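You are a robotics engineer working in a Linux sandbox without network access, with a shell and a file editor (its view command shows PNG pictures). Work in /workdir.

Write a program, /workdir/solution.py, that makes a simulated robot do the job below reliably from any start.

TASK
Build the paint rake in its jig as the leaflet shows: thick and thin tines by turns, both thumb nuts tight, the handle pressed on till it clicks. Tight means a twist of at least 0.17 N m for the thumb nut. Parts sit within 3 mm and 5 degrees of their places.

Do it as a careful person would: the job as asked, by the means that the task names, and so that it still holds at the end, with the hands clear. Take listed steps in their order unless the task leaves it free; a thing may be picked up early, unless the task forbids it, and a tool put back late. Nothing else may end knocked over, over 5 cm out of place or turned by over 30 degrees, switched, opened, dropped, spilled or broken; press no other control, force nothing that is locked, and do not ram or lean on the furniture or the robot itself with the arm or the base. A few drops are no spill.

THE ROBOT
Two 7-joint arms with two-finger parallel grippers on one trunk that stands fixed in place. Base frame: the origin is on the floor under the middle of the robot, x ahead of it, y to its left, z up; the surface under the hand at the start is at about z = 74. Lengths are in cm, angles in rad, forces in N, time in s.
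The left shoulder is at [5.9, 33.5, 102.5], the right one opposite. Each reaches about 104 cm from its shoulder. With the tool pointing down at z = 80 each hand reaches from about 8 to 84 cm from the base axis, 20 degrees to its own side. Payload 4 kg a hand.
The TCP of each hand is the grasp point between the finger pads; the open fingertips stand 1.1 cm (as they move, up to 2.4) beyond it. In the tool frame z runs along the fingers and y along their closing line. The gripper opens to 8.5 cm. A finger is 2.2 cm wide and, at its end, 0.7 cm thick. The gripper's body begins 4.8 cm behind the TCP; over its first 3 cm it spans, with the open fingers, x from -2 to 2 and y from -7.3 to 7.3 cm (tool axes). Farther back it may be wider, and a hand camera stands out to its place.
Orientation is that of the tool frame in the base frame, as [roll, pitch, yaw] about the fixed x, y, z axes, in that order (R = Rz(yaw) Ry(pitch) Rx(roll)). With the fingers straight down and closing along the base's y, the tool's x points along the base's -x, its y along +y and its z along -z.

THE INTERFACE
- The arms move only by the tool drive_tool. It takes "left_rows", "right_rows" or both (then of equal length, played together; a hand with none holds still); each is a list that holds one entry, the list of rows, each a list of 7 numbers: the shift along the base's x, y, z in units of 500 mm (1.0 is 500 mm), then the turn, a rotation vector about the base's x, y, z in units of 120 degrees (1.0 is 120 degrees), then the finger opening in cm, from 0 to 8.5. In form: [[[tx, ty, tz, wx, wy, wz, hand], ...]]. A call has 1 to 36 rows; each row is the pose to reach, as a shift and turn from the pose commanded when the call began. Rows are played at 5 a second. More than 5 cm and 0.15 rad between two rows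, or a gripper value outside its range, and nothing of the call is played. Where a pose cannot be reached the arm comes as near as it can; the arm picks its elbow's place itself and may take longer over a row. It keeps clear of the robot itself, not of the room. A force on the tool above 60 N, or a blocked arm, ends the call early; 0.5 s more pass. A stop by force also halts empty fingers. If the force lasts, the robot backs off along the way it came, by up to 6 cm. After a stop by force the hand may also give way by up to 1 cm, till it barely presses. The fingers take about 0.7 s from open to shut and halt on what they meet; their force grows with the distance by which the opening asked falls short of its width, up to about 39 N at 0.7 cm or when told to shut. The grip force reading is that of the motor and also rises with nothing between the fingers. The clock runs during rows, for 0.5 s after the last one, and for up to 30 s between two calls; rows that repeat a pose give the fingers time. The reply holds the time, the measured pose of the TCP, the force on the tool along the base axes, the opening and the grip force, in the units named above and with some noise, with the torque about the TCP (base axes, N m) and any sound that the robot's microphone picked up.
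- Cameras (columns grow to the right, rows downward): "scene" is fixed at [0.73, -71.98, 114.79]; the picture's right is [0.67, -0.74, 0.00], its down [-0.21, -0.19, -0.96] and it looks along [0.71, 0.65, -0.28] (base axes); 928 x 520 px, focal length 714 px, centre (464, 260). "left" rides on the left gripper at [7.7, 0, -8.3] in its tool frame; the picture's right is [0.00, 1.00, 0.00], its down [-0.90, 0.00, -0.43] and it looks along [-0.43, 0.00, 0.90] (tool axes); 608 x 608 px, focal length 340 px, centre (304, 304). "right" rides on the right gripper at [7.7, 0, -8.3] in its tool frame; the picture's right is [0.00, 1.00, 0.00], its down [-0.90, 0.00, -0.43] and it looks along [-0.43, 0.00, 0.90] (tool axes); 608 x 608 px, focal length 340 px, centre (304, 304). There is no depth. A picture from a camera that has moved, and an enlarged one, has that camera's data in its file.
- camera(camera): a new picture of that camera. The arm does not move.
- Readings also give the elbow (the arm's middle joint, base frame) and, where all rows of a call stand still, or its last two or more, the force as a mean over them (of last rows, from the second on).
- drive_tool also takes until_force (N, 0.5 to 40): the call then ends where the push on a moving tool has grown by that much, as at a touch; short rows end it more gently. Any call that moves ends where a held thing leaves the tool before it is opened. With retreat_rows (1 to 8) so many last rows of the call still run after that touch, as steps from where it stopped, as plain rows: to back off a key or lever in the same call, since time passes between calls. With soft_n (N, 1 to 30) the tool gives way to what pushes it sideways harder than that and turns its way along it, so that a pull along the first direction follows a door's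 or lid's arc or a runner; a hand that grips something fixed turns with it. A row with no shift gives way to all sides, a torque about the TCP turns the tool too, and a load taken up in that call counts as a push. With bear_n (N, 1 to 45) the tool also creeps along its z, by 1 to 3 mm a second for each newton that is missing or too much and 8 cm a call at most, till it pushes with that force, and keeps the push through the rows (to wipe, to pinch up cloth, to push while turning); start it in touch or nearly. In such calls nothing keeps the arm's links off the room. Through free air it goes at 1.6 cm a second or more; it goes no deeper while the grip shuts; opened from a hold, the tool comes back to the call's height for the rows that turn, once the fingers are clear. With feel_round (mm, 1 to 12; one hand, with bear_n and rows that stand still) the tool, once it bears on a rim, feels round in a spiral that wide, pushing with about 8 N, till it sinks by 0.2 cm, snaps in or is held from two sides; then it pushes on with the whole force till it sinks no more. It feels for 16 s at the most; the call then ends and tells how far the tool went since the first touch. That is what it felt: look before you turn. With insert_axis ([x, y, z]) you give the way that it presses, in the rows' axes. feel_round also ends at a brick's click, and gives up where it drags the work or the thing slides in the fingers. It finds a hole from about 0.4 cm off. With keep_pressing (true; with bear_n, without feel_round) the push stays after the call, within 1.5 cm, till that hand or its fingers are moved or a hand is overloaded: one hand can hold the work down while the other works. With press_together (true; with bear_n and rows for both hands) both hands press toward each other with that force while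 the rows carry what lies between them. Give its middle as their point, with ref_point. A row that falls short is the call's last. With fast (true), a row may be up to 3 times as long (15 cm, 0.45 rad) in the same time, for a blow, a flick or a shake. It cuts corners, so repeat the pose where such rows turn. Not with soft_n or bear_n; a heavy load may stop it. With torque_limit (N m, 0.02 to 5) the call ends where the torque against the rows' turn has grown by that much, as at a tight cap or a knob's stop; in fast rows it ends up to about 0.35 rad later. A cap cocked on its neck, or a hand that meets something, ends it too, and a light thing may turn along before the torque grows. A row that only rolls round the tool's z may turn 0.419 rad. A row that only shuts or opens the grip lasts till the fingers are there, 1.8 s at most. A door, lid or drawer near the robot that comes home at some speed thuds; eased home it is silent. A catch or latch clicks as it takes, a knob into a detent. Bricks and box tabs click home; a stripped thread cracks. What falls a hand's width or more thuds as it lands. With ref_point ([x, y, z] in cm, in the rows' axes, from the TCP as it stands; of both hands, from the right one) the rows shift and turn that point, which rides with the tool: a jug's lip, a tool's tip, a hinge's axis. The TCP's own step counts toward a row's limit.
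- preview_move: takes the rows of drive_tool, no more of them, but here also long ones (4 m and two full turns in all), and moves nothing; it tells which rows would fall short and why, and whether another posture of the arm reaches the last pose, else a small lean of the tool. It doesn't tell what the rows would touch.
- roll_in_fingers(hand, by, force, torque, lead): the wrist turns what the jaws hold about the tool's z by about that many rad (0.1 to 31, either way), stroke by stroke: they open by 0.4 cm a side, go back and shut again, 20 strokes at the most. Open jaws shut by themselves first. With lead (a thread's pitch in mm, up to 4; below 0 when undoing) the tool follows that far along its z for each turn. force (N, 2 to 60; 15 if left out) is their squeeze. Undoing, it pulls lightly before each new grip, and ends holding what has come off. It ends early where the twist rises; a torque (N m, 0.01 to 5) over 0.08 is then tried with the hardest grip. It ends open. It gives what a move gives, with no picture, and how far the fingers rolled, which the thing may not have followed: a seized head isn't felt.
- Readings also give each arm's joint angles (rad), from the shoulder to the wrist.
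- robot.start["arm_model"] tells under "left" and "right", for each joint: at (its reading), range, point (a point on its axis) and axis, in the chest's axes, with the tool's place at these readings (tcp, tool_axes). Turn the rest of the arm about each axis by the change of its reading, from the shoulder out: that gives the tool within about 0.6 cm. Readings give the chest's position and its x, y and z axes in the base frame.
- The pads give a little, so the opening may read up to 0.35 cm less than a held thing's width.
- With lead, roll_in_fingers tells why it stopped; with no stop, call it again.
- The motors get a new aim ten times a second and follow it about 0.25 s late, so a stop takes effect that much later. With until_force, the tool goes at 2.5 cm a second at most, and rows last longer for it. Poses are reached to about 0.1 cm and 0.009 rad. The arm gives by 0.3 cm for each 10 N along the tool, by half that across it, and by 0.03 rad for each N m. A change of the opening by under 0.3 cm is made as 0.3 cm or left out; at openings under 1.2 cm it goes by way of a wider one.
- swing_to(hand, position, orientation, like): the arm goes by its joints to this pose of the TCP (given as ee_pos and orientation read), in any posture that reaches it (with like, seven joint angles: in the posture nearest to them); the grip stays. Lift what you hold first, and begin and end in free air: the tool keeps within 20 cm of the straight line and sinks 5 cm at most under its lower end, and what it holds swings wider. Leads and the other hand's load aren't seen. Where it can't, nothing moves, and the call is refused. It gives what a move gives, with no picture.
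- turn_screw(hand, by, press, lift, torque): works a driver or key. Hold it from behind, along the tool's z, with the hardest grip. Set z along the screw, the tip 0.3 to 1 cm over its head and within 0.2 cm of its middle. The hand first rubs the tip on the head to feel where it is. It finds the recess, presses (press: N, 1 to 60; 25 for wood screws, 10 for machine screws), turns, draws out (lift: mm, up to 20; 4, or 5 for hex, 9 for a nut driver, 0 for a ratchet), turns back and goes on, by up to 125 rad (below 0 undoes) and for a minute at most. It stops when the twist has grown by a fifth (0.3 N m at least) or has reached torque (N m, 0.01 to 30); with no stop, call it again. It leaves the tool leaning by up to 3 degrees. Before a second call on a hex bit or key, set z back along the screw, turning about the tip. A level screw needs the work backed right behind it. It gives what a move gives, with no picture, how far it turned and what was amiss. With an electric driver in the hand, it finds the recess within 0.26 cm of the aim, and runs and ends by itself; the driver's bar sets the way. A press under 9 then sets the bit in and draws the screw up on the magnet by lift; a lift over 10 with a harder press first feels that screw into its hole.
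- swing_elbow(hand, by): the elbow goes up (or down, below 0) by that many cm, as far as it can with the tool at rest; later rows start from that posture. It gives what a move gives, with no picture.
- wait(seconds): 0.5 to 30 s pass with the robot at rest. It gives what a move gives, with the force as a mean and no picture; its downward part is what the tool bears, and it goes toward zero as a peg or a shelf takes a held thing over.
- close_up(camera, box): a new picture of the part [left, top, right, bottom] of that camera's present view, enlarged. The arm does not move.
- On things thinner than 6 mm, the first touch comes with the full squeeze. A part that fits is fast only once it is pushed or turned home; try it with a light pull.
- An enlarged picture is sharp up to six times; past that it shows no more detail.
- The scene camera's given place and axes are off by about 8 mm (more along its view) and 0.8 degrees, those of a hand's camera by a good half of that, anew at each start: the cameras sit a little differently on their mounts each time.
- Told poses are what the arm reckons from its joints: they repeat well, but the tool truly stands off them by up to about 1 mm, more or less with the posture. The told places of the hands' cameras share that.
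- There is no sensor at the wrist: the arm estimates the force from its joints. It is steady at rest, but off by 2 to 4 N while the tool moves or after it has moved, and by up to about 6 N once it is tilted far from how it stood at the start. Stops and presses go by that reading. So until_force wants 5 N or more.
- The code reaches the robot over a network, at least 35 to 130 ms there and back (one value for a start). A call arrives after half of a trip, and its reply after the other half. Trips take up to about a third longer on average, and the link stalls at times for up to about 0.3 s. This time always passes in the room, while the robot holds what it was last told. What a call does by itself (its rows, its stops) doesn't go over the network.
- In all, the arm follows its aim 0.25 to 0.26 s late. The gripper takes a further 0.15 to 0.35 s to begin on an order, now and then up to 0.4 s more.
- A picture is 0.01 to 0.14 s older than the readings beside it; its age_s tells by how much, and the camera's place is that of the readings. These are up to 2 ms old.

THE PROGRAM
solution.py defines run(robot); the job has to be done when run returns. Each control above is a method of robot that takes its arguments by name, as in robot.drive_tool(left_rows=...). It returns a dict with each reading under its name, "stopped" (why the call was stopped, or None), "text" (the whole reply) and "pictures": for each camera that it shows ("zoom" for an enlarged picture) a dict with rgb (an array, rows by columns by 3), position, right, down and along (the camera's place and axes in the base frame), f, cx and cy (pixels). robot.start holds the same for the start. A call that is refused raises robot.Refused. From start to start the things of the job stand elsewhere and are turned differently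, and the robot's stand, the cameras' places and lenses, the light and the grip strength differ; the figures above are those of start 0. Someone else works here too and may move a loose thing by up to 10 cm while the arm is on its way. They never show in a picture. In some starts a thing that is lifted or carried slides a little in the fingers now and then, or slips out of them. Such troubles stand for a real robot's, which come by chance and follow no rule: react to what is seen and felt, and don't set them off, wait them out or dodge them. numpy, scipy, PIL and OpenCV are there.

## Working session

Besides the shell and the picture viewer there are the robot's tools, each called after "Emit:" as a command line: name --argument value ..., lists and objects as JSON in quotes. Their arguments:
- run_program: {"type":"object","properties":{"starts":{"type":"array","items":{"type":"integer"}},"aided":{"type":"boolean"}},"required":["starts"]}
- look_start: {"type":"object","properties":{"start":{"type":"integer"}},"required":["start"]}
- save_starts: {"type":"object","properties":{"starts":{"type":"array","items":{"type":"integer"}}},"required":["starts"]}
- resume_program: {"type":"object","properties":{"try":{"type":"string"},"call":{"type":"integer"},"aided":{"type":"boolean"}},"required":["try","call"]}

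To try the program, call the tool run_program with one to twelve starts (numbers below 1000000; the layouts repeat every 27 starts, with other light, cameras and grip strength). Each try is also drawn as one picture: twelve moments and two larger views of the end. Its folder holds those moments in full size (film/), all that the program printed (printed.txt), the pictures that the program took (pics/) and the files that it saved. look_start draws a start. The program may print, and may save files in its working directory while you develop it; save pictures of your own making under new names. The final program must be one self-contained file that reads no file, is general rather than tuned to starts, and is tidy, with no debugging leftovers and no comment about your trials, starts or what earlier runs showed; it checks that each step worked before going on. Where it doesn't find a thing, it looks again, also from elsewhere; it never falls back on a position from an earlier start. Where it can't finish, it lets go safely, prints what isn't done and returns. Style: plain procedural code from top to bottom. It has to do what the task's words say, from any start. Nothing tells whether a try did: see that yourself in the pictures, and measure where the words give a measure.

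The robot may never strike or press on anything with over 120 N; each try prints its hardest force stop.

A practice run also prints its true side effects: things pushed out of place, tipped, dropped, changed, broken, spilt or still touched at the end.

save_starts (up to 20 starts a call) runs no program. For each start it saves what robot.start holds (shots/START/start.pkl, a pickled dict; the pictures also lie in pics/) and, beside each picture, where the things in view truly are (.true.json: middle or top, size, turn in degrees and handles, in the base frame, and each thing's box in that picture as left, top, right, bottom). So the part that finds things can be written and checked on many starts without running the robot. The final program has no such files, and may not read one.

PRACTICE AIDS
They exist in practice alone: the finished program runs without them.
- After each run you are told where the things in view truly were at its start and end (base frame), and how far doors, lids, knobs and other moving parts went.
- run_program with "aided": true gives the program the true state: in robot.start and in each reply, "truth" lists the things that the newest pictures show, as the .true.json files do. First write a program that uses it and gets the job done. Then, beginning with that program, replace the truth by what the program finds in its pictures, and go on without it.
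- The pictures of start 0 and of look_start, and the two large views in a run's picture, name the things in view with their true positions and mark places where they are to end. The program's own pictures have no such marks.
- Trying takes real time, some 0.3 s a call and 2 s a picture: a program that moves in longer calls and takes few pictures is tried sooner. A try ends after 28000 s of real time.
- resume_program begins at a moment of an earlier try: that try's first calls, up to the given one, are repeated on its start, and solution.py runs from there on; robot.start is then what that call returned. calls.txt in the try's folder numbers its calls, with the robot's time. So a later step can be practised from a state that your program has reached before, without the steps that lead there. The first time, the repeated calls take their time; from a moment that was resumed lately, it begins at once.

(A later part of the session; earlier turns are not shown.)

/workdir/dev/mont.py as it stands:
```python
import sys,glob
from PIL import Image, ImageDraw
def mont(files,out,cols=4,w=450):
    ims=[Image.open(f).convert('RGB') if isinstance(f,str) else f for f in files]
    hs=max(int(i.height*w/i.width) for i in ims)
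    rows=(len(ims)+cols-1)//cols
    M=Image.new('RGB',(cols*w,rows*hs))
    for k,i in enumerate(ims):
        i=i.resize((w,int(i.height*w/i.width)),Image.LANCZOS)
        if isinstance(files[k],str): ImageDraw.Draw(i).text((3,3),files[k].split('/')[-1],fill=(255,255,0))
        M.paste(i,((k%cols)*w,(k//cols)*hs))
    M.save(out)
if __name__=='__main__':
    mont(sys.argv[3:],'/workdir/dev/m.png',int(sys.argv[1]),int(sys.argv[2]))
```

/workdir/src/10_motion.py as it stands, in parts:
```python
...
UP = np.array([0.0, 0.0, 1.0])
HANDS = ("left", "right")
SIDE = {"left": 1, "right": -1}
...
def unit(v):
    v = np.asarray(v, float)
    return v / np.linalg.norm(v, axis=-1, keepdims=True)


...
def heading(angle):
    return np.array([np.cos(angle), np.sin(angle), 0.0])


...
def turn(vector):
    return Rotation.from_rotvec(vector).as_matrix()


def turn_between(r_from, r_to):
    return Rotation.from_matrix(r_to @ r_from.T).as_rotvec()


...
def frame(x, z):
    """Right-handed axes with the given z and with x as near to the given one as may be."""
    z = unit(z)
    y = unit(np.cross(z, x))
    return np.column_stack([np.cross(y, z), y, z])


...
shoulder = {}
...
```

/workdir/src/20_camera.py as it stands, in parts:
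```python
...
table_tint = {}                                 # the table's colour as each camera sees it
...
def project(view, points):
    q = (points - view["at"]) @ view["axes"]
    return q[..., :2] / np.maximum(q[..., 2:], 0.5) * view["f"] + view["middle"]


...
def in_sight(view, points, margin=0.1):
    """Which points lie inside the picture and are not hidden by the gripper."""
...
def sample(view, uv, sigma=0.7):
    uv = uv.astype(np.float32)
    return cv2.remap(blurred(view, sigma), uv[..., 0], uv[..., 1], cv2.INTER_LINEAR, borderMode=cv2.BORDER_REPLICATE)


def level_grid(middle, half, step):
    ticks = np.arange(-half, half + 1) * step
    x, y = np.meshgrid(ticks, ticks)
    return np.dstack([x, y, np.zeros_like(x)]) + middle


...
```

View /workdir/dev/m.png

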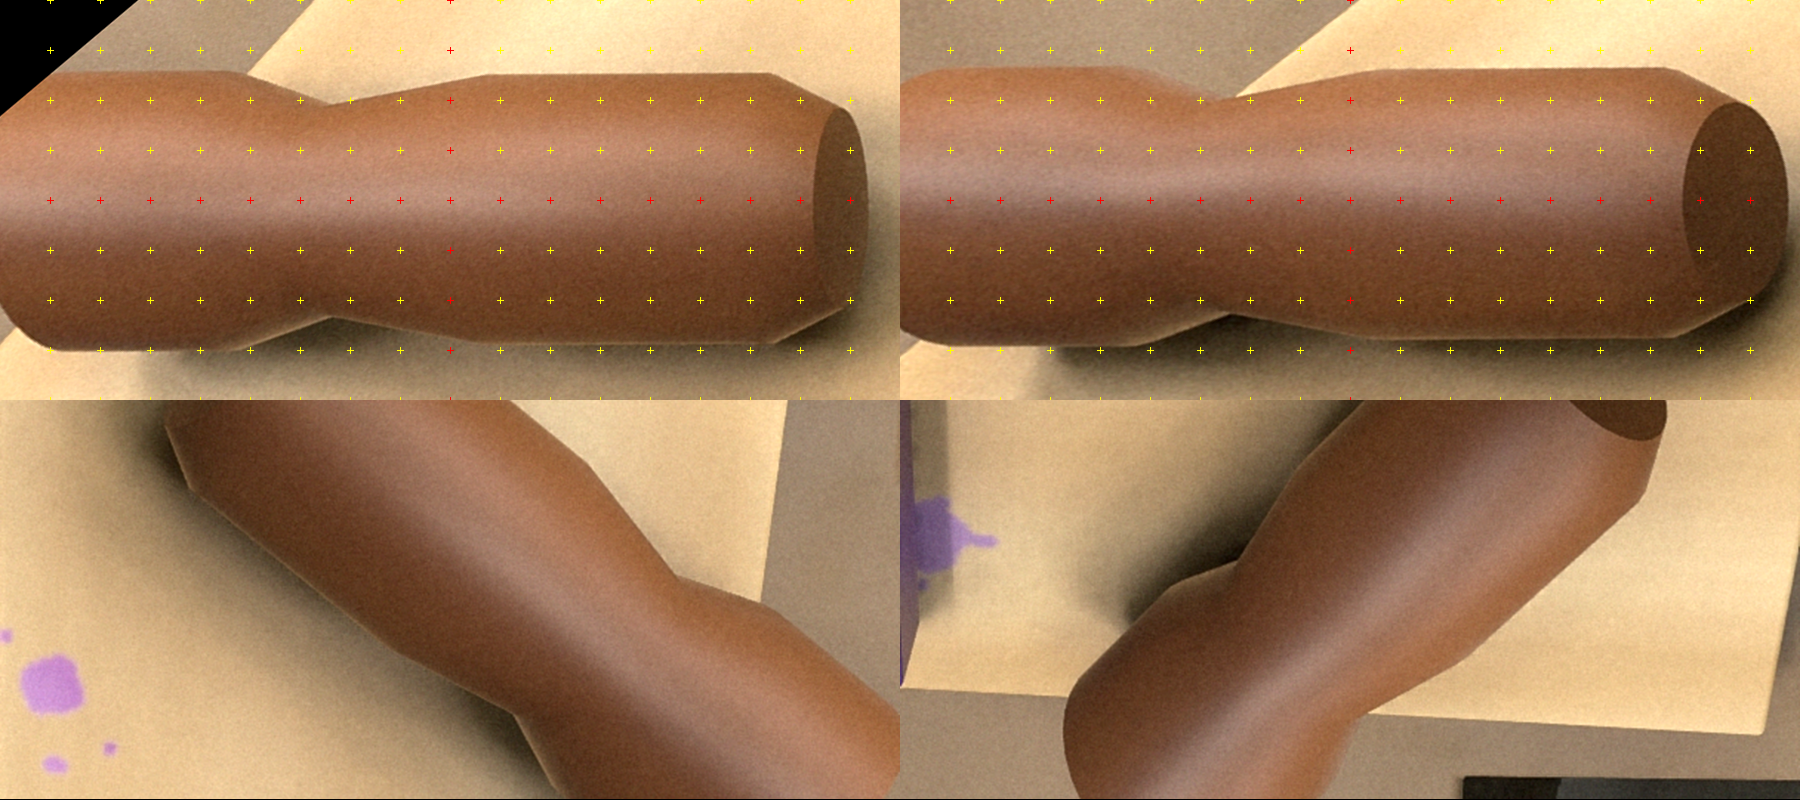

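```bash
cd /workdir
cat > dev/x2.py <<'E'
import pickle,sys,numpy as np
sys.path.insert(0,'dev')
from mont import mont
from PIL import Image
S=pickle.load(open(sys.argv[1]+'/survey.pkl','rb'))
mont([Image.fromarray(v['rgb']) for h in ('right','left') for v in S[h]],'dev/m.png',6,330)
print(S['right'][0].keys())
E
python3 dev/x2.py runs/009_start2; cat solution.py | tail -30
```

```text
dict_keys(['hand', 'told_at', 'told_axes', 'f', 'middle', 'rgb', 'tool', 'gap', 'blurred', 'at', 'axes'])
def zoom(h,P,half):
    p,R=tool(h); o=p+R@[7.7,0,-8.3]; A=R@np.array([[0,1,0],[-.903,0,-.43],[-.43,0,.903]]).T
    q=(np.array(P)-o)@A; uv=q[:2]/q[2]*340+304; r=min(max(half/q[2]*340,50),303)
    uv=np.clip(uv,r,608-r)
    return snap(h,[int(uv[0]-r),int(uv[1]-r),int(uv[0]+r),int(uv[1]+r)])
def st(h,tag=''):
    p,r=tool(h)
    extra=[l for l in now['text'].split('\n') if not l.startswith(('left_','right_','chest','t:')) and 'joints allow' not in l]
    print(tag,h,p,now[h+'_orientation'],'F',now[h+'_ft_force'],'M',now[h+'_moment'],'op',opening(h),'tw %.2f'%twist(h,p,r),now[h+'_joint angles'][6],now['t'],extra)
def begin(bot):
    global robot
    robot=bot
    now.update({k:v for k,v in bot.start.items() if k!='pictures'})
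    for h in HANDS:
        asked[h]=8.5 if opening(h)>8.3 else (0 if now[h+'_finger_force']>10 else opening(h))
        shoulder[h]=np.array([5.9,33.5*SIDE[h],102.5])
def run(bot):
    import time
    begin(bot)
    out={}
    park('left')
    for h in ('right','left'):
        V=tour(h); st(h)
        park(h)
        t=time.time()
        P=calibrate(h,V,np.array([57,18*SIDE[h],74.3]))
        print(h,mount[h].round(4),None if P is None else (len(P),np.median(P[abs(P[:,2]-74)<.4,2]).round(3)),round(time.time()-t,1))
        for v in V: v['blurred']={}
        out[h]=V
    pickle.dump(out,open('survey.pkl','wb'))
```

View /workdir/dev/m.png

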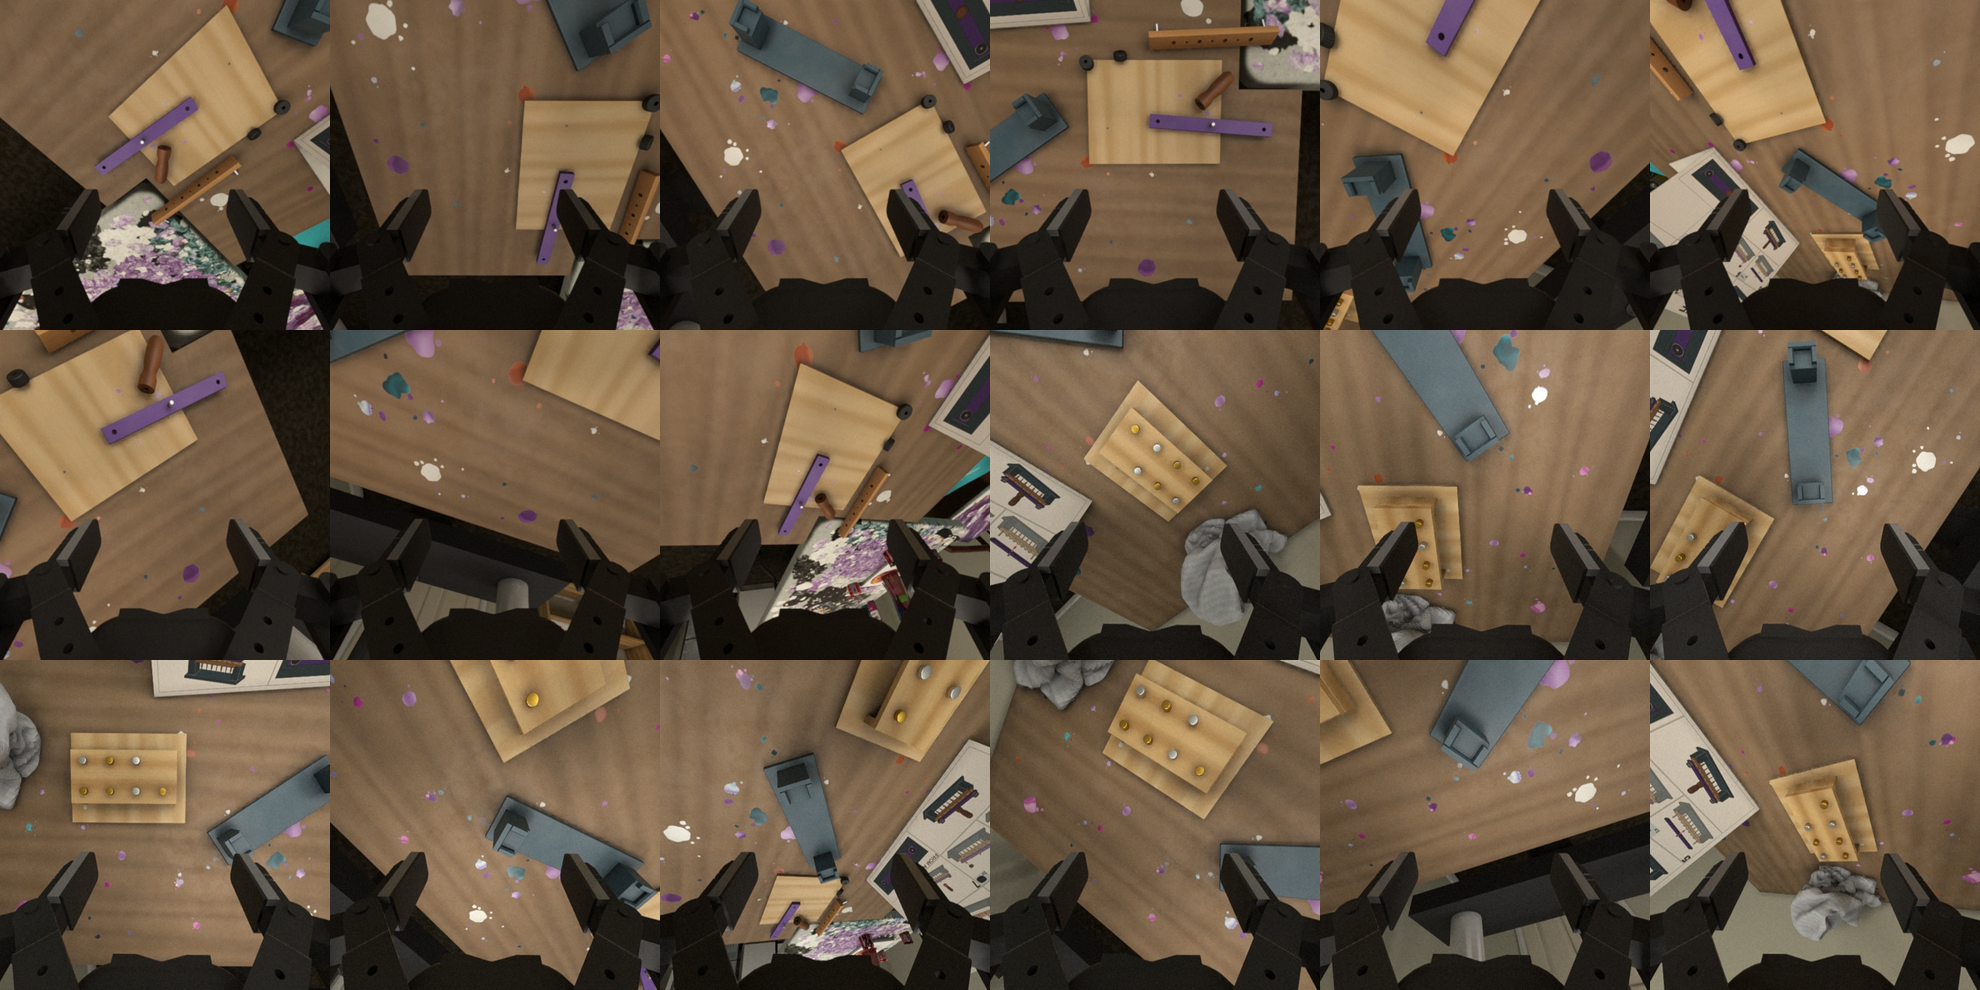

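```bash
cd /workdir; cat > src/22_shapes.py <<'E'


# ---------------------------------------------------------------- the shapes of the parts
# A shape is a table of edge points (place, tangent, the two faces' normals, smooth or sharp)
# and a list of solids (low corner, high corner, round or square), both in the part's own frame.

def block(low, high):
    low, high, axes = np.array(low, float), np.array(high, float), np.eye(3)
    edges = []
    for i, j, k in ((0, 1, 2), (1, 2, 0), (2, 0, 1)):
        n = int((high[i] - low[i]) / 0.6) + 2
        for along in low[i] + (np.arange(n) + 0.5) / n * (high[i] - low[i]):
            for a, side_j in ((low[j], -1), (high[j], 1)):
                for b, side_k in ((low[k], -1), (high[k], 1)):
                    point = along * axes[i] + a * axes[j] + b * axes[k]
                    edges.append([*point, *axes[i], *(side_j * axes[j]), *(side_k * axes[k]), 0])
    return {"edges": np.array(edges), "solids": [(low, high, False)]}


def rim(x, radius, z, first, second):
    """Edge points of a level circle between two faces, whose normals are given as (outward, upward)."""
    edges = []
    for out in map(heading, np.linspace(0, 2 * np.pi, int(12 + 16 * radius), endpoint=False)):
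        edges.append([*([x, 0, z] + radius * out), *np.cross(UP, out),
                      *(first[0] * out + first[1] * UP), *(second[0] * out + second[1] * UP), 0])
    return edges


def hole(x, radius, z, facing):
    return {"edges": np.array(rim(x, radius, z, (0, facing), (0, facing))), "solids": []}


def lathe(x, profile):
    """A turned shape about an upright axis; the profile lists (radius, z) from the bottom up."""
    profile = np.array(profile, float)
    slopes = unit(np.diff(profile, axis=0))
    normals = np.vstack([(0, -1), slopes[:, ::-1] * [1, -1], (0, 1)])
    edges, solids = [], []
    for (radius, z), below, above in zip(profile, normals, normals[1:]):
        if below @ above < 0.5 or min(abs(below[0]), abs(above[0])) == 0:
            edges += rim(x, radius, z, below, above)
    for start, end, slope, normal in zip(profile, profile[1:], slopes, normals[1:]):
        radius, length = min(start[0], end[0]), end[1] - start[1]
        if length < 0.3:
            continue
        solids.append((np.array([x - radius, -radius, start[1]]), np.array([x + radius, radius, end[1]]), True))
        n = int(length / 0.3) + 1
        for radius, z in start + np.outer((np.arange(n) + 0.5) / n, end - start):
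            for angle in np.arange(36) * np.pi / 18:
                out, before, after = heading(angle), heading(angle - np.pi / 36), heading(angle + np.pi / 36)
                edges.append([*([x, 0, z] + radius * out), *(slope[0] * out + slope[1] * UP),
                              *(normal[0] * before + normal[1] * UP), *(normal[0] * after + normal[1] * UP), 1])
    return {"edges": np.array(edges), "solids": solids}


def joined(*pieces):
    return {"edges": np.vstack([piece["edges"] for piece in pieces]),
            "solids": [solid for piece in pieces for solid in piece["solids"]]}


def jig_post(end):
    def piece(low, high):
        return block(*np.sort(np.array([low, high]) * [end, 1, 1], axis=0))

    def wall(low, high):
        edges = piece(low, high)["edges"]
        return {"edges": edges[edges[:, 2] == POCKET_TOP], "solids": piece(low, high)["solids"]}

    return joined(piece((9.4, -2.2, 1.0), (12.75, 2.2, POCKET_FLOOR)),
                  wall((9.75, 1.55, POCKET_FLOOR), (11.9, 2.2, POCKET_TOP)),
                  wall((9.75, -2.2, POCKET_FLOOR), (11.9, -1.55, POCKET_TOP)),
                  wall((12.1, -2.2, POCKET_FLOOR), (12.75, 2.2, POCKET_TOP)))


def tine(radius):
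    return lathe(0, [(0.08, -4.0), (radius, -3.1), (radius, 0), (0.6, 0), (0.6, 1.0)])


POCKET_FLOOR, POCKET_TOP = 5.6, 6.6
STUDS = (-10.2, 10.2)
HOLES = {"thick": (-7.2, -2.4, 2.4, 7.2), "thin": (-4.8, 0.0, 4.8)}
BORE = {"thick": 0.39, "thin": 0.235}
SHAPES = {
    "jig": joined(block((-13.5, -4, 0), (13.5, 4, 1.0)), jig_post(1), jig_post(-1)),
    "spine": joined(block((-11.8, -1.3, 0), (11.8, 1.3, 1.4)),
                    *[lathe(x, [(0.3, 1.4), (0.3, 4.4), (0.21, 4.5)]) for x in STUDS],
                    *[hole(x, BORE[kind], z, facing) for kind in HOLES for x in HOLES[kind]
                      for z, facing in ((0, -1), (1.4, 1))]),
    "thick": tine(0.35),
    "thin": tine(0.2),
    "clamp": joined(block((-11.8, -1.3, 0), (11.8, 1.3, 1.0)), lathe(0, [(0.39, 1.0), (0.39, 2.29), (0.28, 2.4)]),
                    *[hole(x, 0.4, z, facing) for x in STUDS for z, facing in ((0, -1), (1.0, 1))]),
    "nut": joined(lathe(0, [(1.2, 0), (1.2, 1.2)]), hole(0, 0.33, 0, -1), hole(0, 0.33, 1.2, 1)),
    "handle": joined(lathe(0, [(1.4, 0), (1.4, 1.8), (1.07, 2.7), (1.35, 4.2), (1.35, 7.1), (1.0, 7.8)]),
                     hole(0, 0.55, 0, -1)),
}


def part(kind, p, r):
    return {"kind": kind, "p": np.array(p, float), "r": r, "score": 0.0}


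def place_of(thing, points):
    """Points of a thing's own frame, in the base frame."""
    return thing["p"] + np.asarray(points, float) @ thing["r"].T


def own(thing, points):
    return (points - thing["p"]) @ thing["r"]
E
cat > src/23_fit.py <<'E'


# ---------------------------------------------------------------- fitting a shape to pictures

def hidden_by(thing, eye, points):
    """Which points the thing hides from the eye."""
    eye, lines = own(thing, eye), (points - eye) @ thing["r"] + 1e-9
    hidden = np.zeros(len(points), bool)
    for low, high, is_round in SHAPES[thing["kind"]]["solids"]:
        a, b = (low + 0.02 - eye) / lines, (high - 0.02 - eye) / lines
        enter, leave = np.minimum(a, b).max(axis=1), np.maximum(a, b).min(axis=1)
        if is_round:
            offset, run = (eye - (low + high) / 2)[:2], lines[:, :2]
            length = (run ** 2).sum(axis=1)
            nearest = -run @ offset / length
            chord = nearest ** 2 - (offset @ offset - ((high[0] - low[0]) / 2 - 0.02) ** 2) / length
            half = np.sign(chord) * np.sqrt(abs(chord))
            enter, leave = np.maximum(enter, nearest - half), np.minimum(leave, nearest + half)
        hidden |= (enter < leave) & (enter < 1) & (leave > 0)
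    return hidden


def visible_edges(thing, view, others):
    """The thing's edge points that the view shows, and their tangents."""
    edges = SHAPES[thing["kind"]]["edges"]
    sight = own(thing, view["at"]) - edges[:, :3]
    first, second = (sight * edges[:, 6:9]).sum(axis=1) > 0, (sight * edges[:, 9:12]).sum(axis=1) > 0
    edges = edges[np.where(edges[:, 12] > 0, first != second, first | second)]
    points, tangents = place_of(thing, edges[:, :3]), edges[:, 3:6] @ thing["r"].T
    seen = in_sight(view, points, 0.05) & (abs((unit(points - view["at"]) * tangents).sum(axis=1)) < 0.97)
    for other in [thing, *others] if seen.any() else []:
        seen &= ~hidden_by(other, view["at"], points)
    return points[seen], tangents[seen]


def edge_profiles(thing, view, others, reach):
    """For each visible edge point: how it moves with the pose, and the picture's edges across it (cm)."""
    points, tangents = visible_edges(thing, view, others)
    if len(points) < 4:
        return None
    normals = unit(np.cross(tangents, points - view["at"]))
    uv = project(view, points)
    along = unit(project(view, points + 0.01 * tangents) - uv)
    across = along[:, ::-1] * [1, -1]
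    scale = ((project(view, points + 0.01 * normals) - uv) * across).sum(axis=1) / 0.01
    pixel = 1 / np.median(abs(scale))
    step = max(reach, 4 * pixel) / 12
    offsets = np.arange(-14, 15) * step
    line = uv[:, None] + (scale[:, None] * offsets)[..., None] * across[:, None]
    sigma = float(np.clip(np.round(1.4 * step / pixel) / 2, 0.7, 2.5))
    colour = sum(sample(view, line + shift * sigma * along[:, None], sigma) for shift in (-2, 0, 2)) / 3
    colour = np.log(colour + 20)
    change = colour[:, 2:] - colour[:, :-2]
    grey = change.mean(axis=2, keepdims=True)
    strength = np.sqrt(grey[..., 0] ** 2 + 2 * ((change - grey) ** 2).sum(axis=2)) * max(sigma, 1.2) * pixel / step
    before, here, after = strength[:, :-2], strength[:, 1:-1], strength[:, 2:]
    peak = (here > before) & (here >= after)
    places = offsets[2:-2] + step * np.where(peak, (after - before) / (2 * (2 * here - before - after) + 1e-9), 0)
    return (np.hstack([normals, np.cross(points - thing["p"], normals)]), places,
            peak * here ** 2 / (here ** 2 + 0.06 ** 2), np.full(len(points), 0.012 + 0.4 * pixel))


def fit(thing, views, reach, slack=(3, 3, 3, 0.5, 0.5, 0.5), axes=np.eye(3), others=()):
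    """The thing moved so that its edges lie on those in the views, with the share that do as its score.

    Edges are sought within reach cm; slack says how far the pose may be off along and about the axes."""
    start, thing = thing, dict(thing, score=0.0)
    stiffness = np.kron(np.eye(2), axes) @ np.diag(np.array(slack, float) ** -2) @ np.kron(np.eye(2), axes.T)
    for reach in [r for r in (reach, reach / 2, reach / 4) if r > 0.15] + [0.12, 0.1]:
        found = [f for f in (edge_profiles(thing, view, others, reach) for view in views) if f]
        if not found:
            return dict(start, score=0.0)
        motion, places, strength, noise = (np.concatenate(column) for column in zip(*found))
        so_far = np.concatenate([thing["p"] - start["p"], turn_between(start["r"], thing["r"])])
        change, each = np.zeros(6), np.arange(len(places))
        for width in reach * np.array([0.6, 0.5, 0.4, 0.3, 0.25, 0.2]):
            spread = np.hypot(width, noise)
            appeal = strength / (1 + ((places - (motion @ change)[:, None]) / spread[:, None]) ** 2) ** 2
            best = appeal.argmax(axis=1)
            weight = appeal[each, best] / spread ** 2 / 4
            change = np.linalg.solve(motion.T * weight @ motion + stiffness,
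                                     motion.T * weight @ places[each, best] - stiffness @ so_far)
        thing.update(p=thing["p"] + change[:3], r=turn(change[3:]) @ thing["r"])
    close = abs(places - (motion @ change)[:, None]) < 2 * noise[:, None] + 0.01
    thing.update(score=(strength * close).max(axis=1).sum() / (len(places) + 5), count=len(places))
    return thing
E
cat > dev/lib.py <<'E'
import glob,pickle,json,sys,time
sys.path.insert(0,'/workdir/dev')
for f in sorted(glob.glob('/workdir/src/*.py')): exec(compile(open(f).read(),f,'exec'))
from PIL import Image
from mont import mont
np.set_printoptions(precision=2,suppress=True,linewidth=200)
for h in HANDS: shoulder[h]=np.array([5.9,33.5*SIDE[h],102.5])
KIND={'rake jig':'jig','rake spine':'spine','clamp bar':'clamp','thumb nut':'nut','rake handle':'handle','thick tine':'thick','thin tine':'thin'}
def truth(s):
    out=[]
    for t in json.load(open(f'/workdir/shots/{s%27}/pics/000_scene.true.json'))['things']:
        if t['name'] in KIND: out.append(dict(kind=KIND[t['name']],c=np.array(t['centre']),yaw=np.radians(t['yaw']),tilt=t['tilt']))
    return out
CEN={'jig':3.3,'spine':2.25,'clamp':1.2,'nut':.6,'handle':3.9,'thick':-1.5,'thin':-1.5}
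def draw(view,things,pad=25,size=450,gain=1.5,others=()):
    P=np.vstack([visible_edges(t,view,[o for o in list(things)+list(others) if o is not t])[0] for t in things])
    if len(P)<4: return None
    uv=project(view,P); c=(uv.min(0)+uv.max(0))/2; h=np.ptp(uv,axis=0).max()/2+pad; s=size/2/h
    M=np.array([[s,0,size/2-s*c[0]],[0,s,size/2-s*c[1]]])
    im=np.clip(cv2.warpAffine(view['rgb'],M,(size,size),flags=cv2.INTER_CUBIC).astype(float)*gain,0,255).astype(np.uint8)
    for q in (uv-c)*s+size/2: cv2.circle(im,(int(q[0]*16),int(q[1]*16)),14,(0,255,0),-1,cv2.LINE_AA,4)
    return Image.fromarray(im)
SURV={0:'008_start0',**{s:f'009_start{s}' for s in (2,5,6,16,17,19,22,23)}}
def survey_views(s):
    S=pickle.load(open(f'/workdir/runs/{SURV[s]}/survey.pkl','rb')); return S['right']+S['left']
E
cat > dev/f1.py <<'E'
exec(open('/workdir/dev/lib.py').read())
s=int(sys.argv[1]);V=survey_views(s);ims=[]
rng=np.random.default_rng(0)
for t in truth(s):
    k=t['kind']
    if t['tilt'] and k!='handle': continue
    r=turn(UP*t['yaw']) if k!='handle' else frame(UP,heading(t['yaw']))
    th=part(k,t['c']-r[:,2]*CEN[k]+rng.normal(0,.2,3),r)
    t0=time.time();f=fit(th,V,0.8)
    print(k,place_of(f,[0,0,CEN[k]])-t['c'],f['p'],np.degrees(turn_between(r,f['r'])),'%.2f %d %.2fs'%(f['score'],f['count'],time.time()-t0))
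    if k in('thick','thin') and len(ims)>7: continue
    vs=sorted(V,key=lambda v:-len(visible_edges(f,v,[])[0])/np.linalg.norm(v['at']-f['p'])**.5)
    ims+=[draw(v,[f],10) for v in vs[:2]]
mont(ims[:15],'dev/m.png',5,390)
E
python3 dev/f1.py 19
```

```text
jig [-0.05 -0.1   0.01] [65.44 12.48 74.01] [-0.32  0.17 -0.17] 0.73 3025 0.26s
spine [0.1  0.02 0.  ] [ 61.23 -16.07  74.85] [ 0.2  -0.66 -0.43] 0.67 3066 0.17s
thick [ 0.13  0.16 -0.02] [62.53 31.39 79.07] [ 6.38 -4.05  0.47] 0.72 330 0.06s
thin [-0.11  0.13 -0.15] [67.46 44.62 78.94] [4.24 2.41 1.6 ] 0.54 352 0.05s
thick [-0.59 -0.5   0.39] [62.03 44.15 79.49] [-1.8   4.65  2.26] 0.41 345 0.05s
thin [ 0.01  0.07 -0.19] [67.5  35.79 78.91] [ 3.   -0.69  2.47] 0.59 339 0.05s
thick [-0.   -0.05  0.18] [67.43 40.05 79.28] [ 3.77 -2.46 -0.08] 0.62 309 0.05s
thin [ 0.12  0.04 -0.09] [62.52 35.76 79.  ] [ 3.05 -3.81  3.17] 0.62 356 0.05s
thick [0.11 0.21 0.13] [62.51 40.17 79.2 ] [ 9.31 -4.29  2.7 ] 0.70 319 0.05s
clamp [ 0.16 -0.01 -0.17] [ 67.16 -16.21  74.74] [-0.09 -4.68 -0.41] 0.70 1989 0.13s
nut [0.09 0.02 0.2 ] [76.08 -8.12 75.11] [ 5.89 -9.02 -1.56] 0.66 478 0.06s
nut [ 0.15 -0.03 -0.19] [ 71.89 -17.1   74.72] [ 2.69 -3.57  7.9 ] 0.73 655 0.06s
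handle [-0.12 -0.3   0.08] [ 71.35 -27.66  76.35] [-0.94  0.74 -2.8 ] 0.21 928 0.09s
```

View /workdir/dev/m.png

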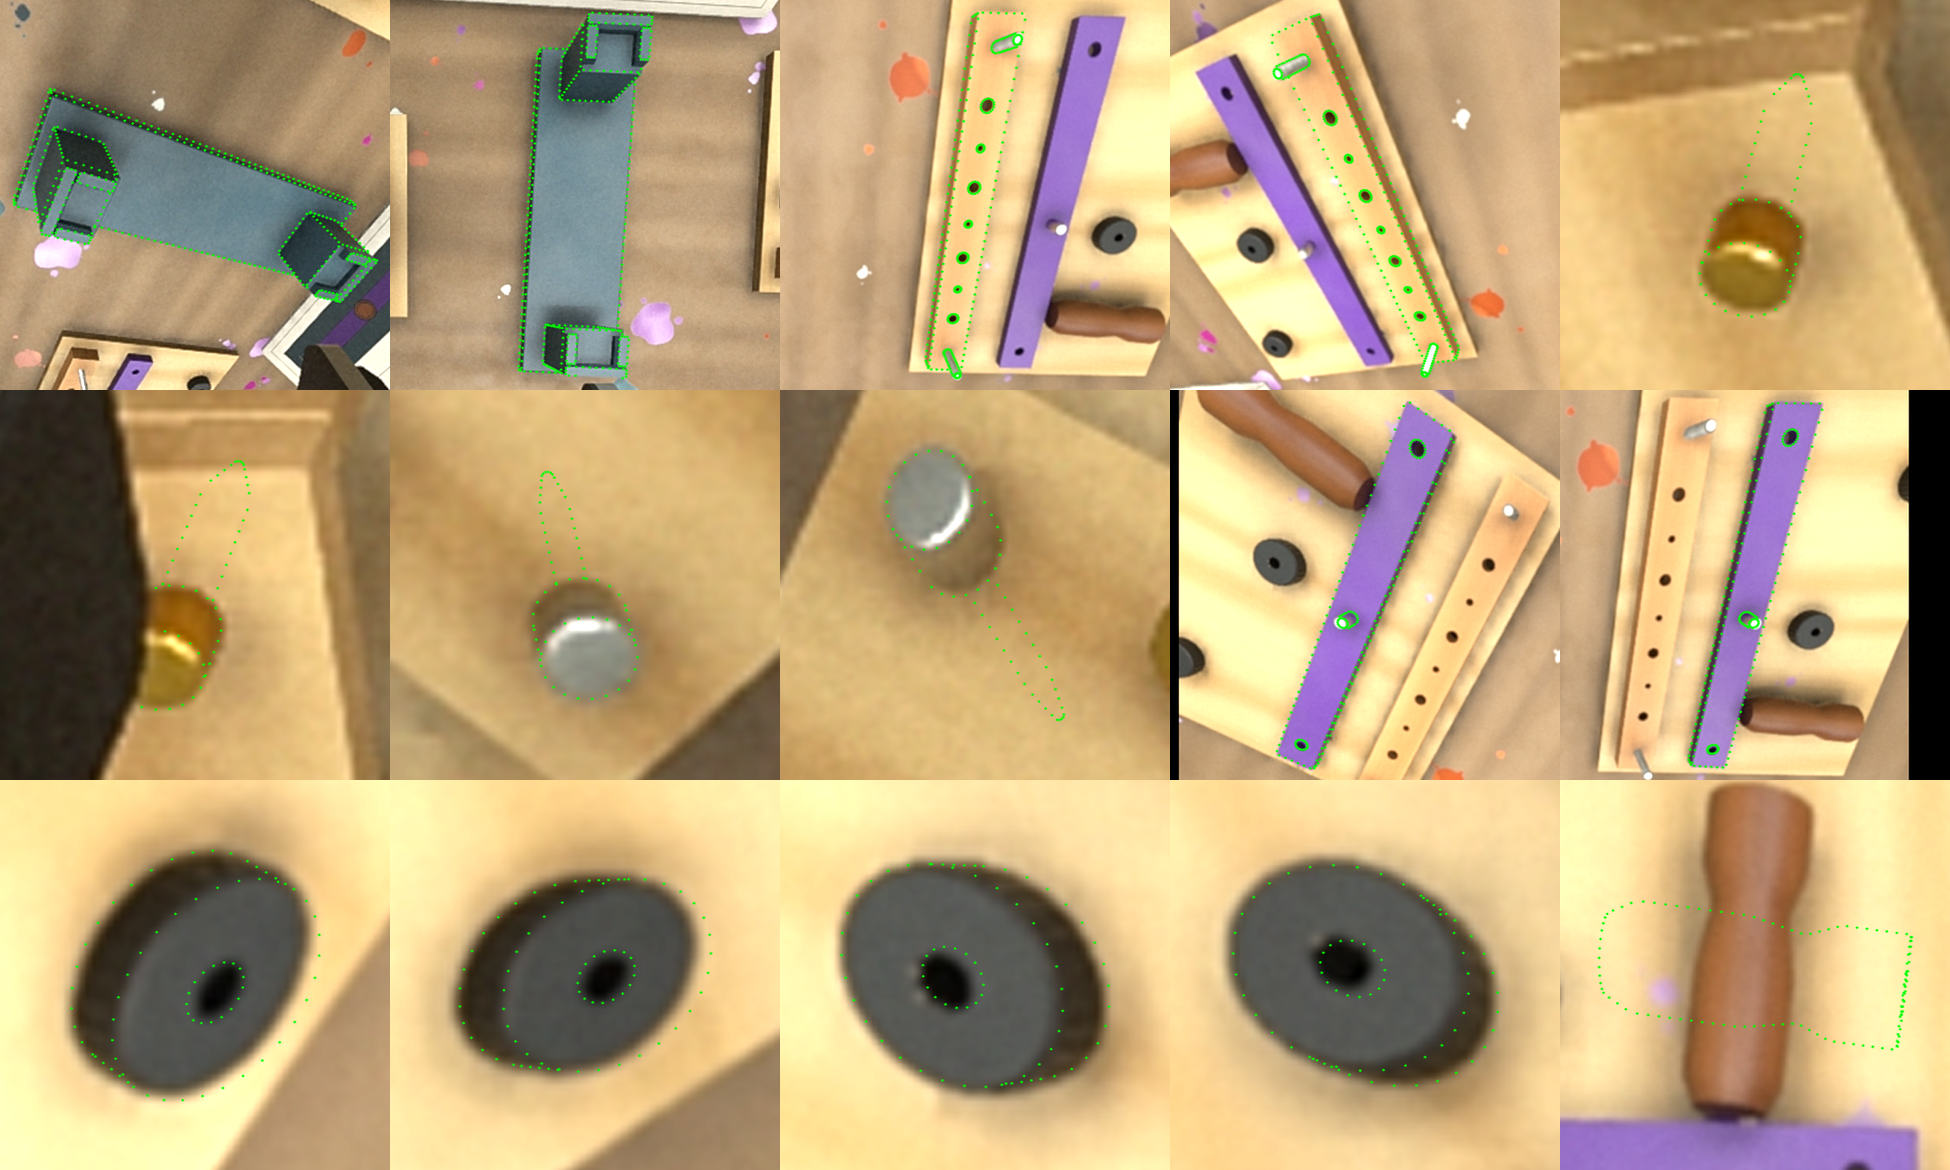

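```bash
cd /workdir; python3 - <<'E'
import re
s=open('src/23_fit.py').read()
s=s.replace("""    colour = np.log(colour + 20)
    change = colour[:, 2:] - colour[:, :-2]
""","""    change = (colour[:, 2:] - colour[:, :-2]) / (colour.mean(axis=1, keepdims=True) + 20)
""")
open('src/23_fit.py','w').write(s)
E
python3 dev/f1.py 19
```

```text
jig [-0.06 -0.11  0.03] [65.43 12.46 74.03] [-0.44  0.22 -0.18] 0.74 3022 0.30s
spine [0.1  0.04 0.03] [ 61.21 -16.06  74.88] [ 0.09 -0.27 -0.48] 0.80 3063 0.19s
thick [ 0.17  0.17 -0.11] [62.56 31.44 78.98] [ 4.92 -4.46 -0.81] 0.68 331 0.06s
thin [-0.14  0.06 -0.13] [67.45 44.59 78.97] [2.82 3.34 4.5 ] 0.55 353 0.06s
thick [-0.28  0.02  0.01] [62.4  44.53 79.09] [ 3.5   6.76 -0.6 ] 0.63 340 0.06s
thin [-0.06 -0.01 -0.11] [67.47 35.75 78.99] [ 1.78  1.13 -1.37] 0.59 342 0.05s
thick [ 0.04  0.06 -0.12] [67.51 40.19 78.98] [ 2.71 -1.06 -3.12] 0.65 312 0.05s
thin [ 0.09  0.   -0.07] [62.5  35.75 79.02] [ 2.18 -3.12 -3.29] 0.63 372 0.06s
thick [ 0.09  0.09 -0.03] [62.51 40.17 79.06] [ 4.46 -2.98 -2.34] 0.69 359 0.06s
clamp [ 0.17 -0.01 -0.1 ] [ 67.09 -16.21  74.8 ] [-0.13 -1.21 -0.5 ] 0.80 1994 0.13s
nut [0.09 0.02 0.08] [76.04 -8.14 74.99] [ 3.5  -4.69 14.69] 0.81 483 0.06s
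nut [ 0.09 -0.04  0.01] [ 71.79 -17.14  74.91] [  0.46   0.18 -16.79] 0.83 657 0.06s
handle [-0.16 -0.18  0.22] [ 71.29 -27.53  76.62] [-3.16 -0.81 -3.1 ] 0.20 934 0.09s
```

```bash
cd /workdir; cat > dev/f2.py <<'E'
exec(open('/workdir/dev/lib.py').read())
def tint(c):
    c=np.log(c+4.);return np.stack([c[...,0]-c[...,1],c[...,1]-c[...,2],c.mean(-1)],-1)
ims=[]
for s in map(int,sys.argv[1:]):
    V=survey_views(s)
    G=level_grid(np.array([60,0,74.]),50,0.8)
    for h in HANDS:
        table_tint[h]=np.median(np.vstack([tint(sample(v,project(v,G)))[in_sight(v,G)] for v in V if v['hand']==h]),axis=0)
    print(table_tint)
    x,y=np.meshgrid(np.arange(95,40,-.2),np.arange(52,-58,-.2),indexing='ij')
    for z in (76.0,):
        P=np.dstack([x,y,x*0+z]);T=[]
        for v in V:
            t=tint(sample(v,project(v,P),1.0))-table_tint[v['hand']];m=in_sight(v,P)
            t[...,2]-=np.median(t[m&(np.hypot(t[...,0],t[...,1])<.04),2])
            t[~m]=np.nan;T.append(t)
        M=np.nan_to_num(np.nanmedian(np.array(T),axis=0))
        ims.append(Image.fromarray(np.clip(128+M*[600,400,160],0,255).astype(np.uint8)[...,[0,2,1]]))
mont(ims,'dev/m.png',2,990)
E
time python3 dev/f2.py 2 5 6 17 22 23 2>/dev/null
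```

```text
{'left': array([0.2 , 0.27, 4.68], dtype=float32), 'right': array([0.23, 0.31, 4.58], dtype=float32)}
{'left': array([0.12, 0.23, 4.67], dtype=float32), 'right': array([0.18, 0.27, 4.73], dtype=float32)}
{'left': array([0.2 , 0.28, 4.64], dtype=float32), 'right': array([0.17, 0.25, 4.67], dtype=float32)}
{'left': array([0.19, 0.25, 4.6 ], dtype=float32), 'right': array([0.14, 0.22, 4.64], dtype=float32)}
{'left': array([0.22, 0.26, 4.26], dtype=float32), 'right': array([0.2 , 0.25, 4.61], dtype=float32)}
{'left': array([0.18, 0.25, 4.69], dtype=float32), 'right': array([0.14, 0.22, 4.66], dtype=float32)}
real	0m25.417s
user	0m24.677s
sys	0m1.020s
```

View /workdir/dev/m.png

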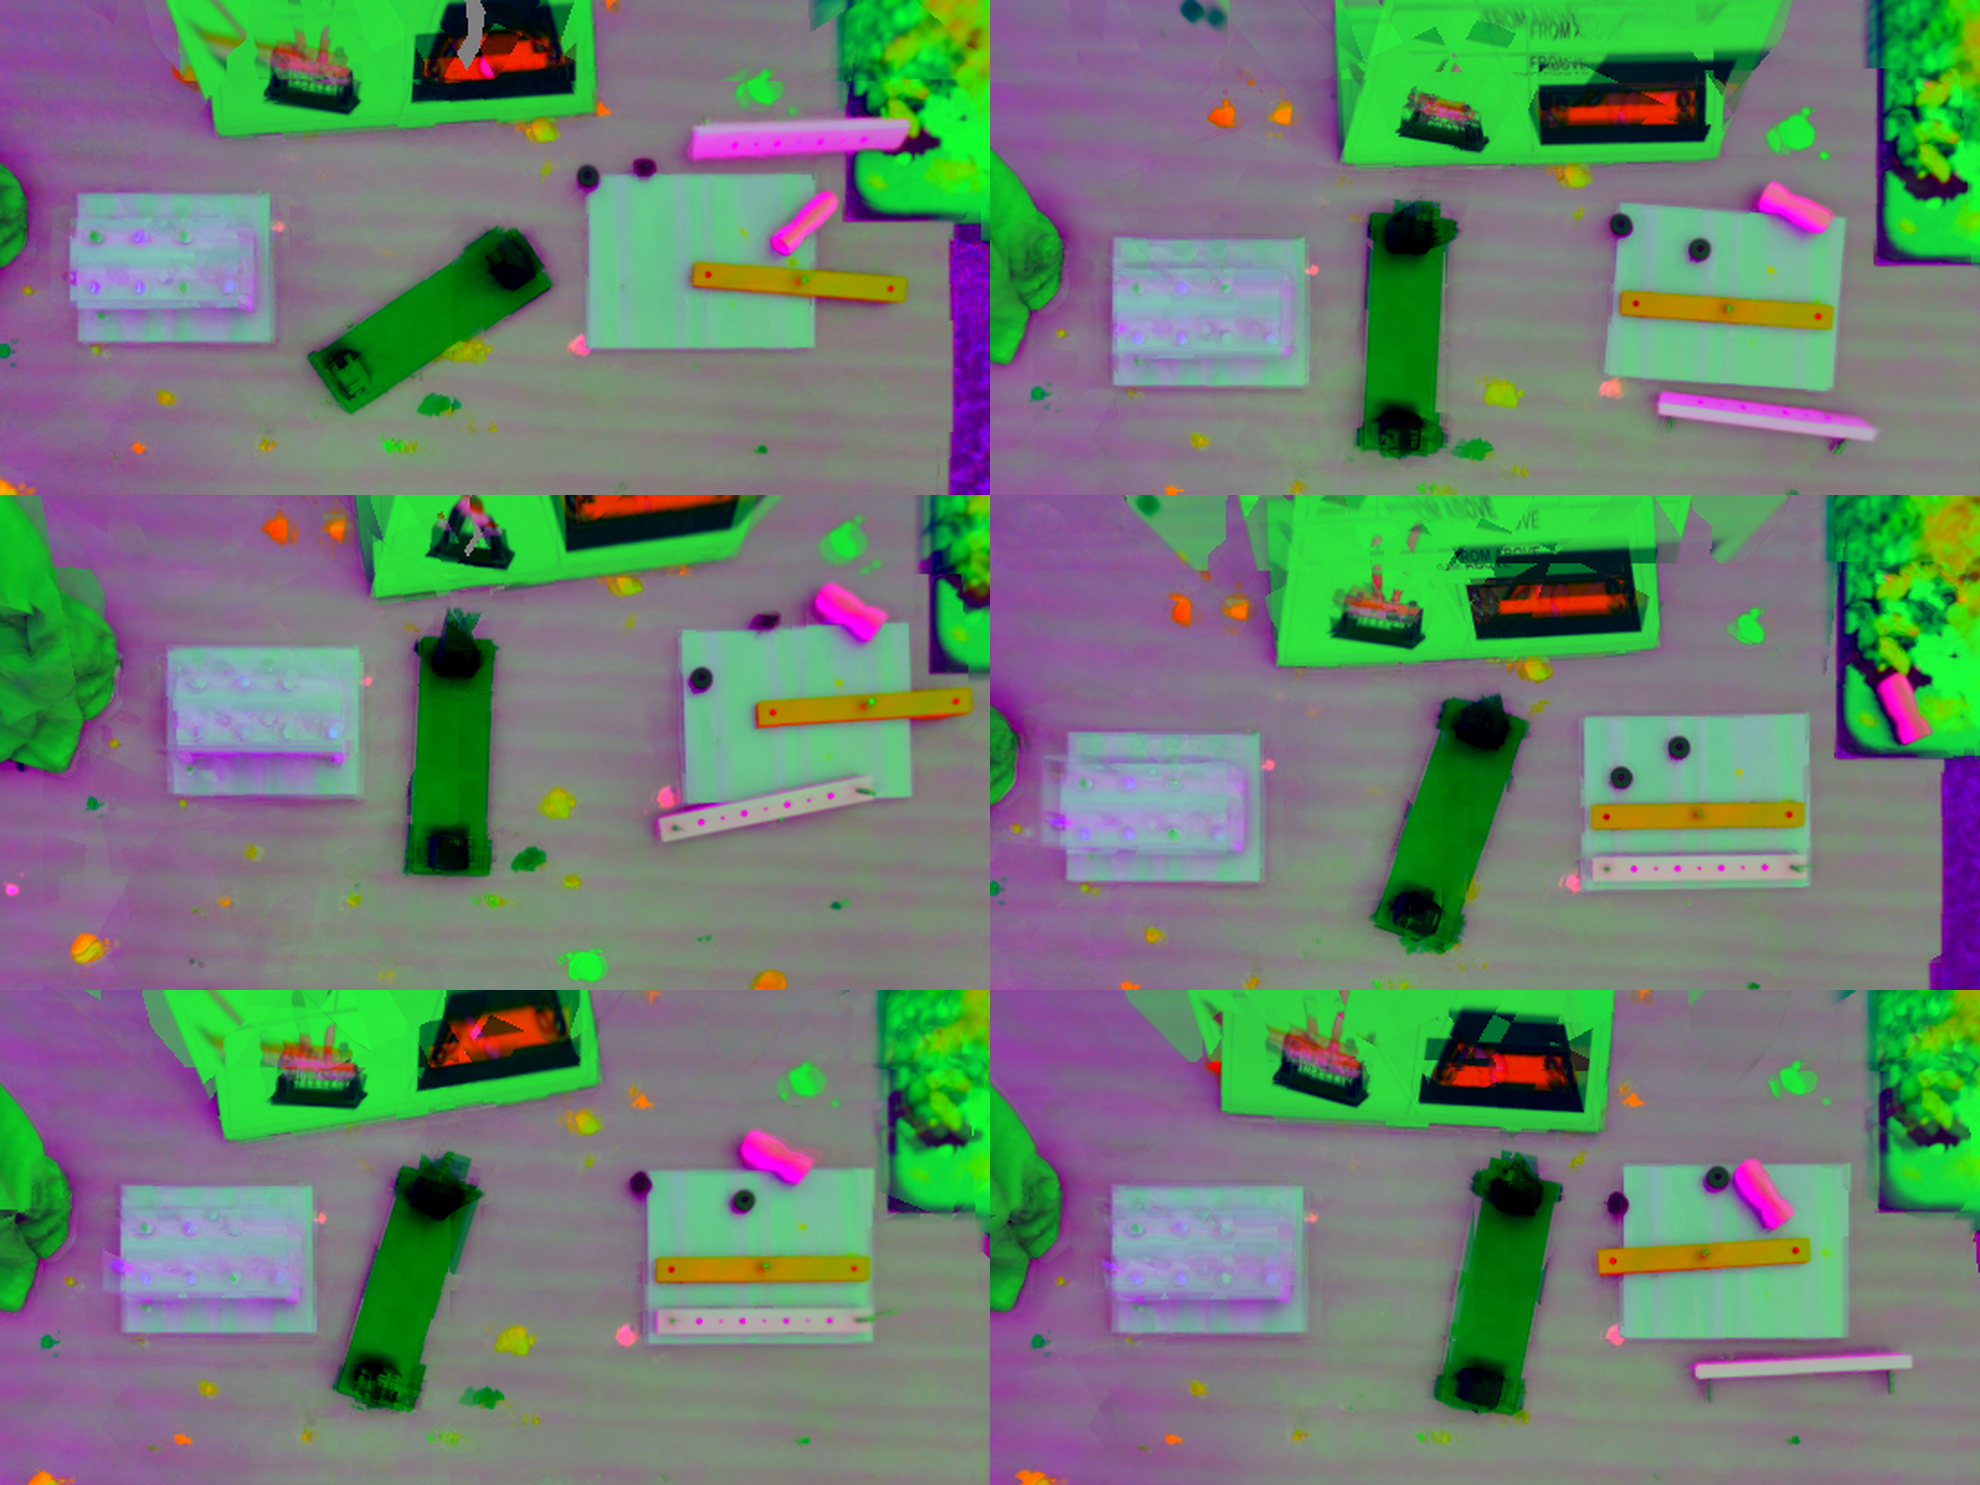

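```bash
cd /workdir; python3 - <<'E'
import json,glob,collections
S=collections.Counter()
for f in glob.glob('shots/*/pics/*.true.json'):
    for t in json.load(open(f))['things']:
        if t['name'] in('parts board',) : S[t['name'],tuple(t['size'])]+=1
        if 'leaf' in t['name']: print(f,t)
print(S)
E
cat > dev/f3.py <<'E'
exec(open('/workdir/dev/lib.py').read())
V=survey_views(23)
ims=[]
for z in (74.9,79.1):
  for v in (V[9],V[12],V[17]):
    G=level_grid(np.array([66,28,z]),300,0.05)
    im=np.clip(sample(v,project(v,G))*1.3,0,255).astype(np.uint8)
    for i in range(0,601,20):
        for j in range(0,601,20): cv2.circle(im,(i,j),1,(255,0,0) if (i-300)%100==0 or (j-300)%100==0 else (0,0,255),-1)
    ims.append(Image.fromarray(im))
mont(ims,'dev/m.png',3,601)
E
python3 dev/f3.py
```

```text
shots/23/pics/000_scene.true.json {'name': 'leaflet', 'centre': [91.1, 4.9, 87.3], 'size': [42.0, 19.3, 26.5], 'yaw': -93.0, 'tilt': 0, 'foot_top_z': [74.0, 100.5], 'box': [434, 125, 628, 284]}
shots/23/pics/000_right.true.json {'name': 'leaflet', 'centre': [91.1, 4.9, 87.3], 'size': [42.0, 19.3, 26.5], 'yaw': -93.0, 'tilt': 0, 'foot_top_z': [74.0, 100.5], 'box': [342, 411, 608, 608]}
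shots/23/pics/000_left.true.json {'name': 'leaflet', 'centre': [91.1, 4.9, 87.3], 'size': [42.0, 19.3, 26.5], 'yaw': -93.0, 'tilt': 0, 'foot_top_z': [74.0, 100.5], 'box': [24, 426, 387, 608]}
Counter({('parts board', (22.0, 17.0, 5.1)): 81, ('parts board', (26.0, 20.0, 0.9)): 78})
```

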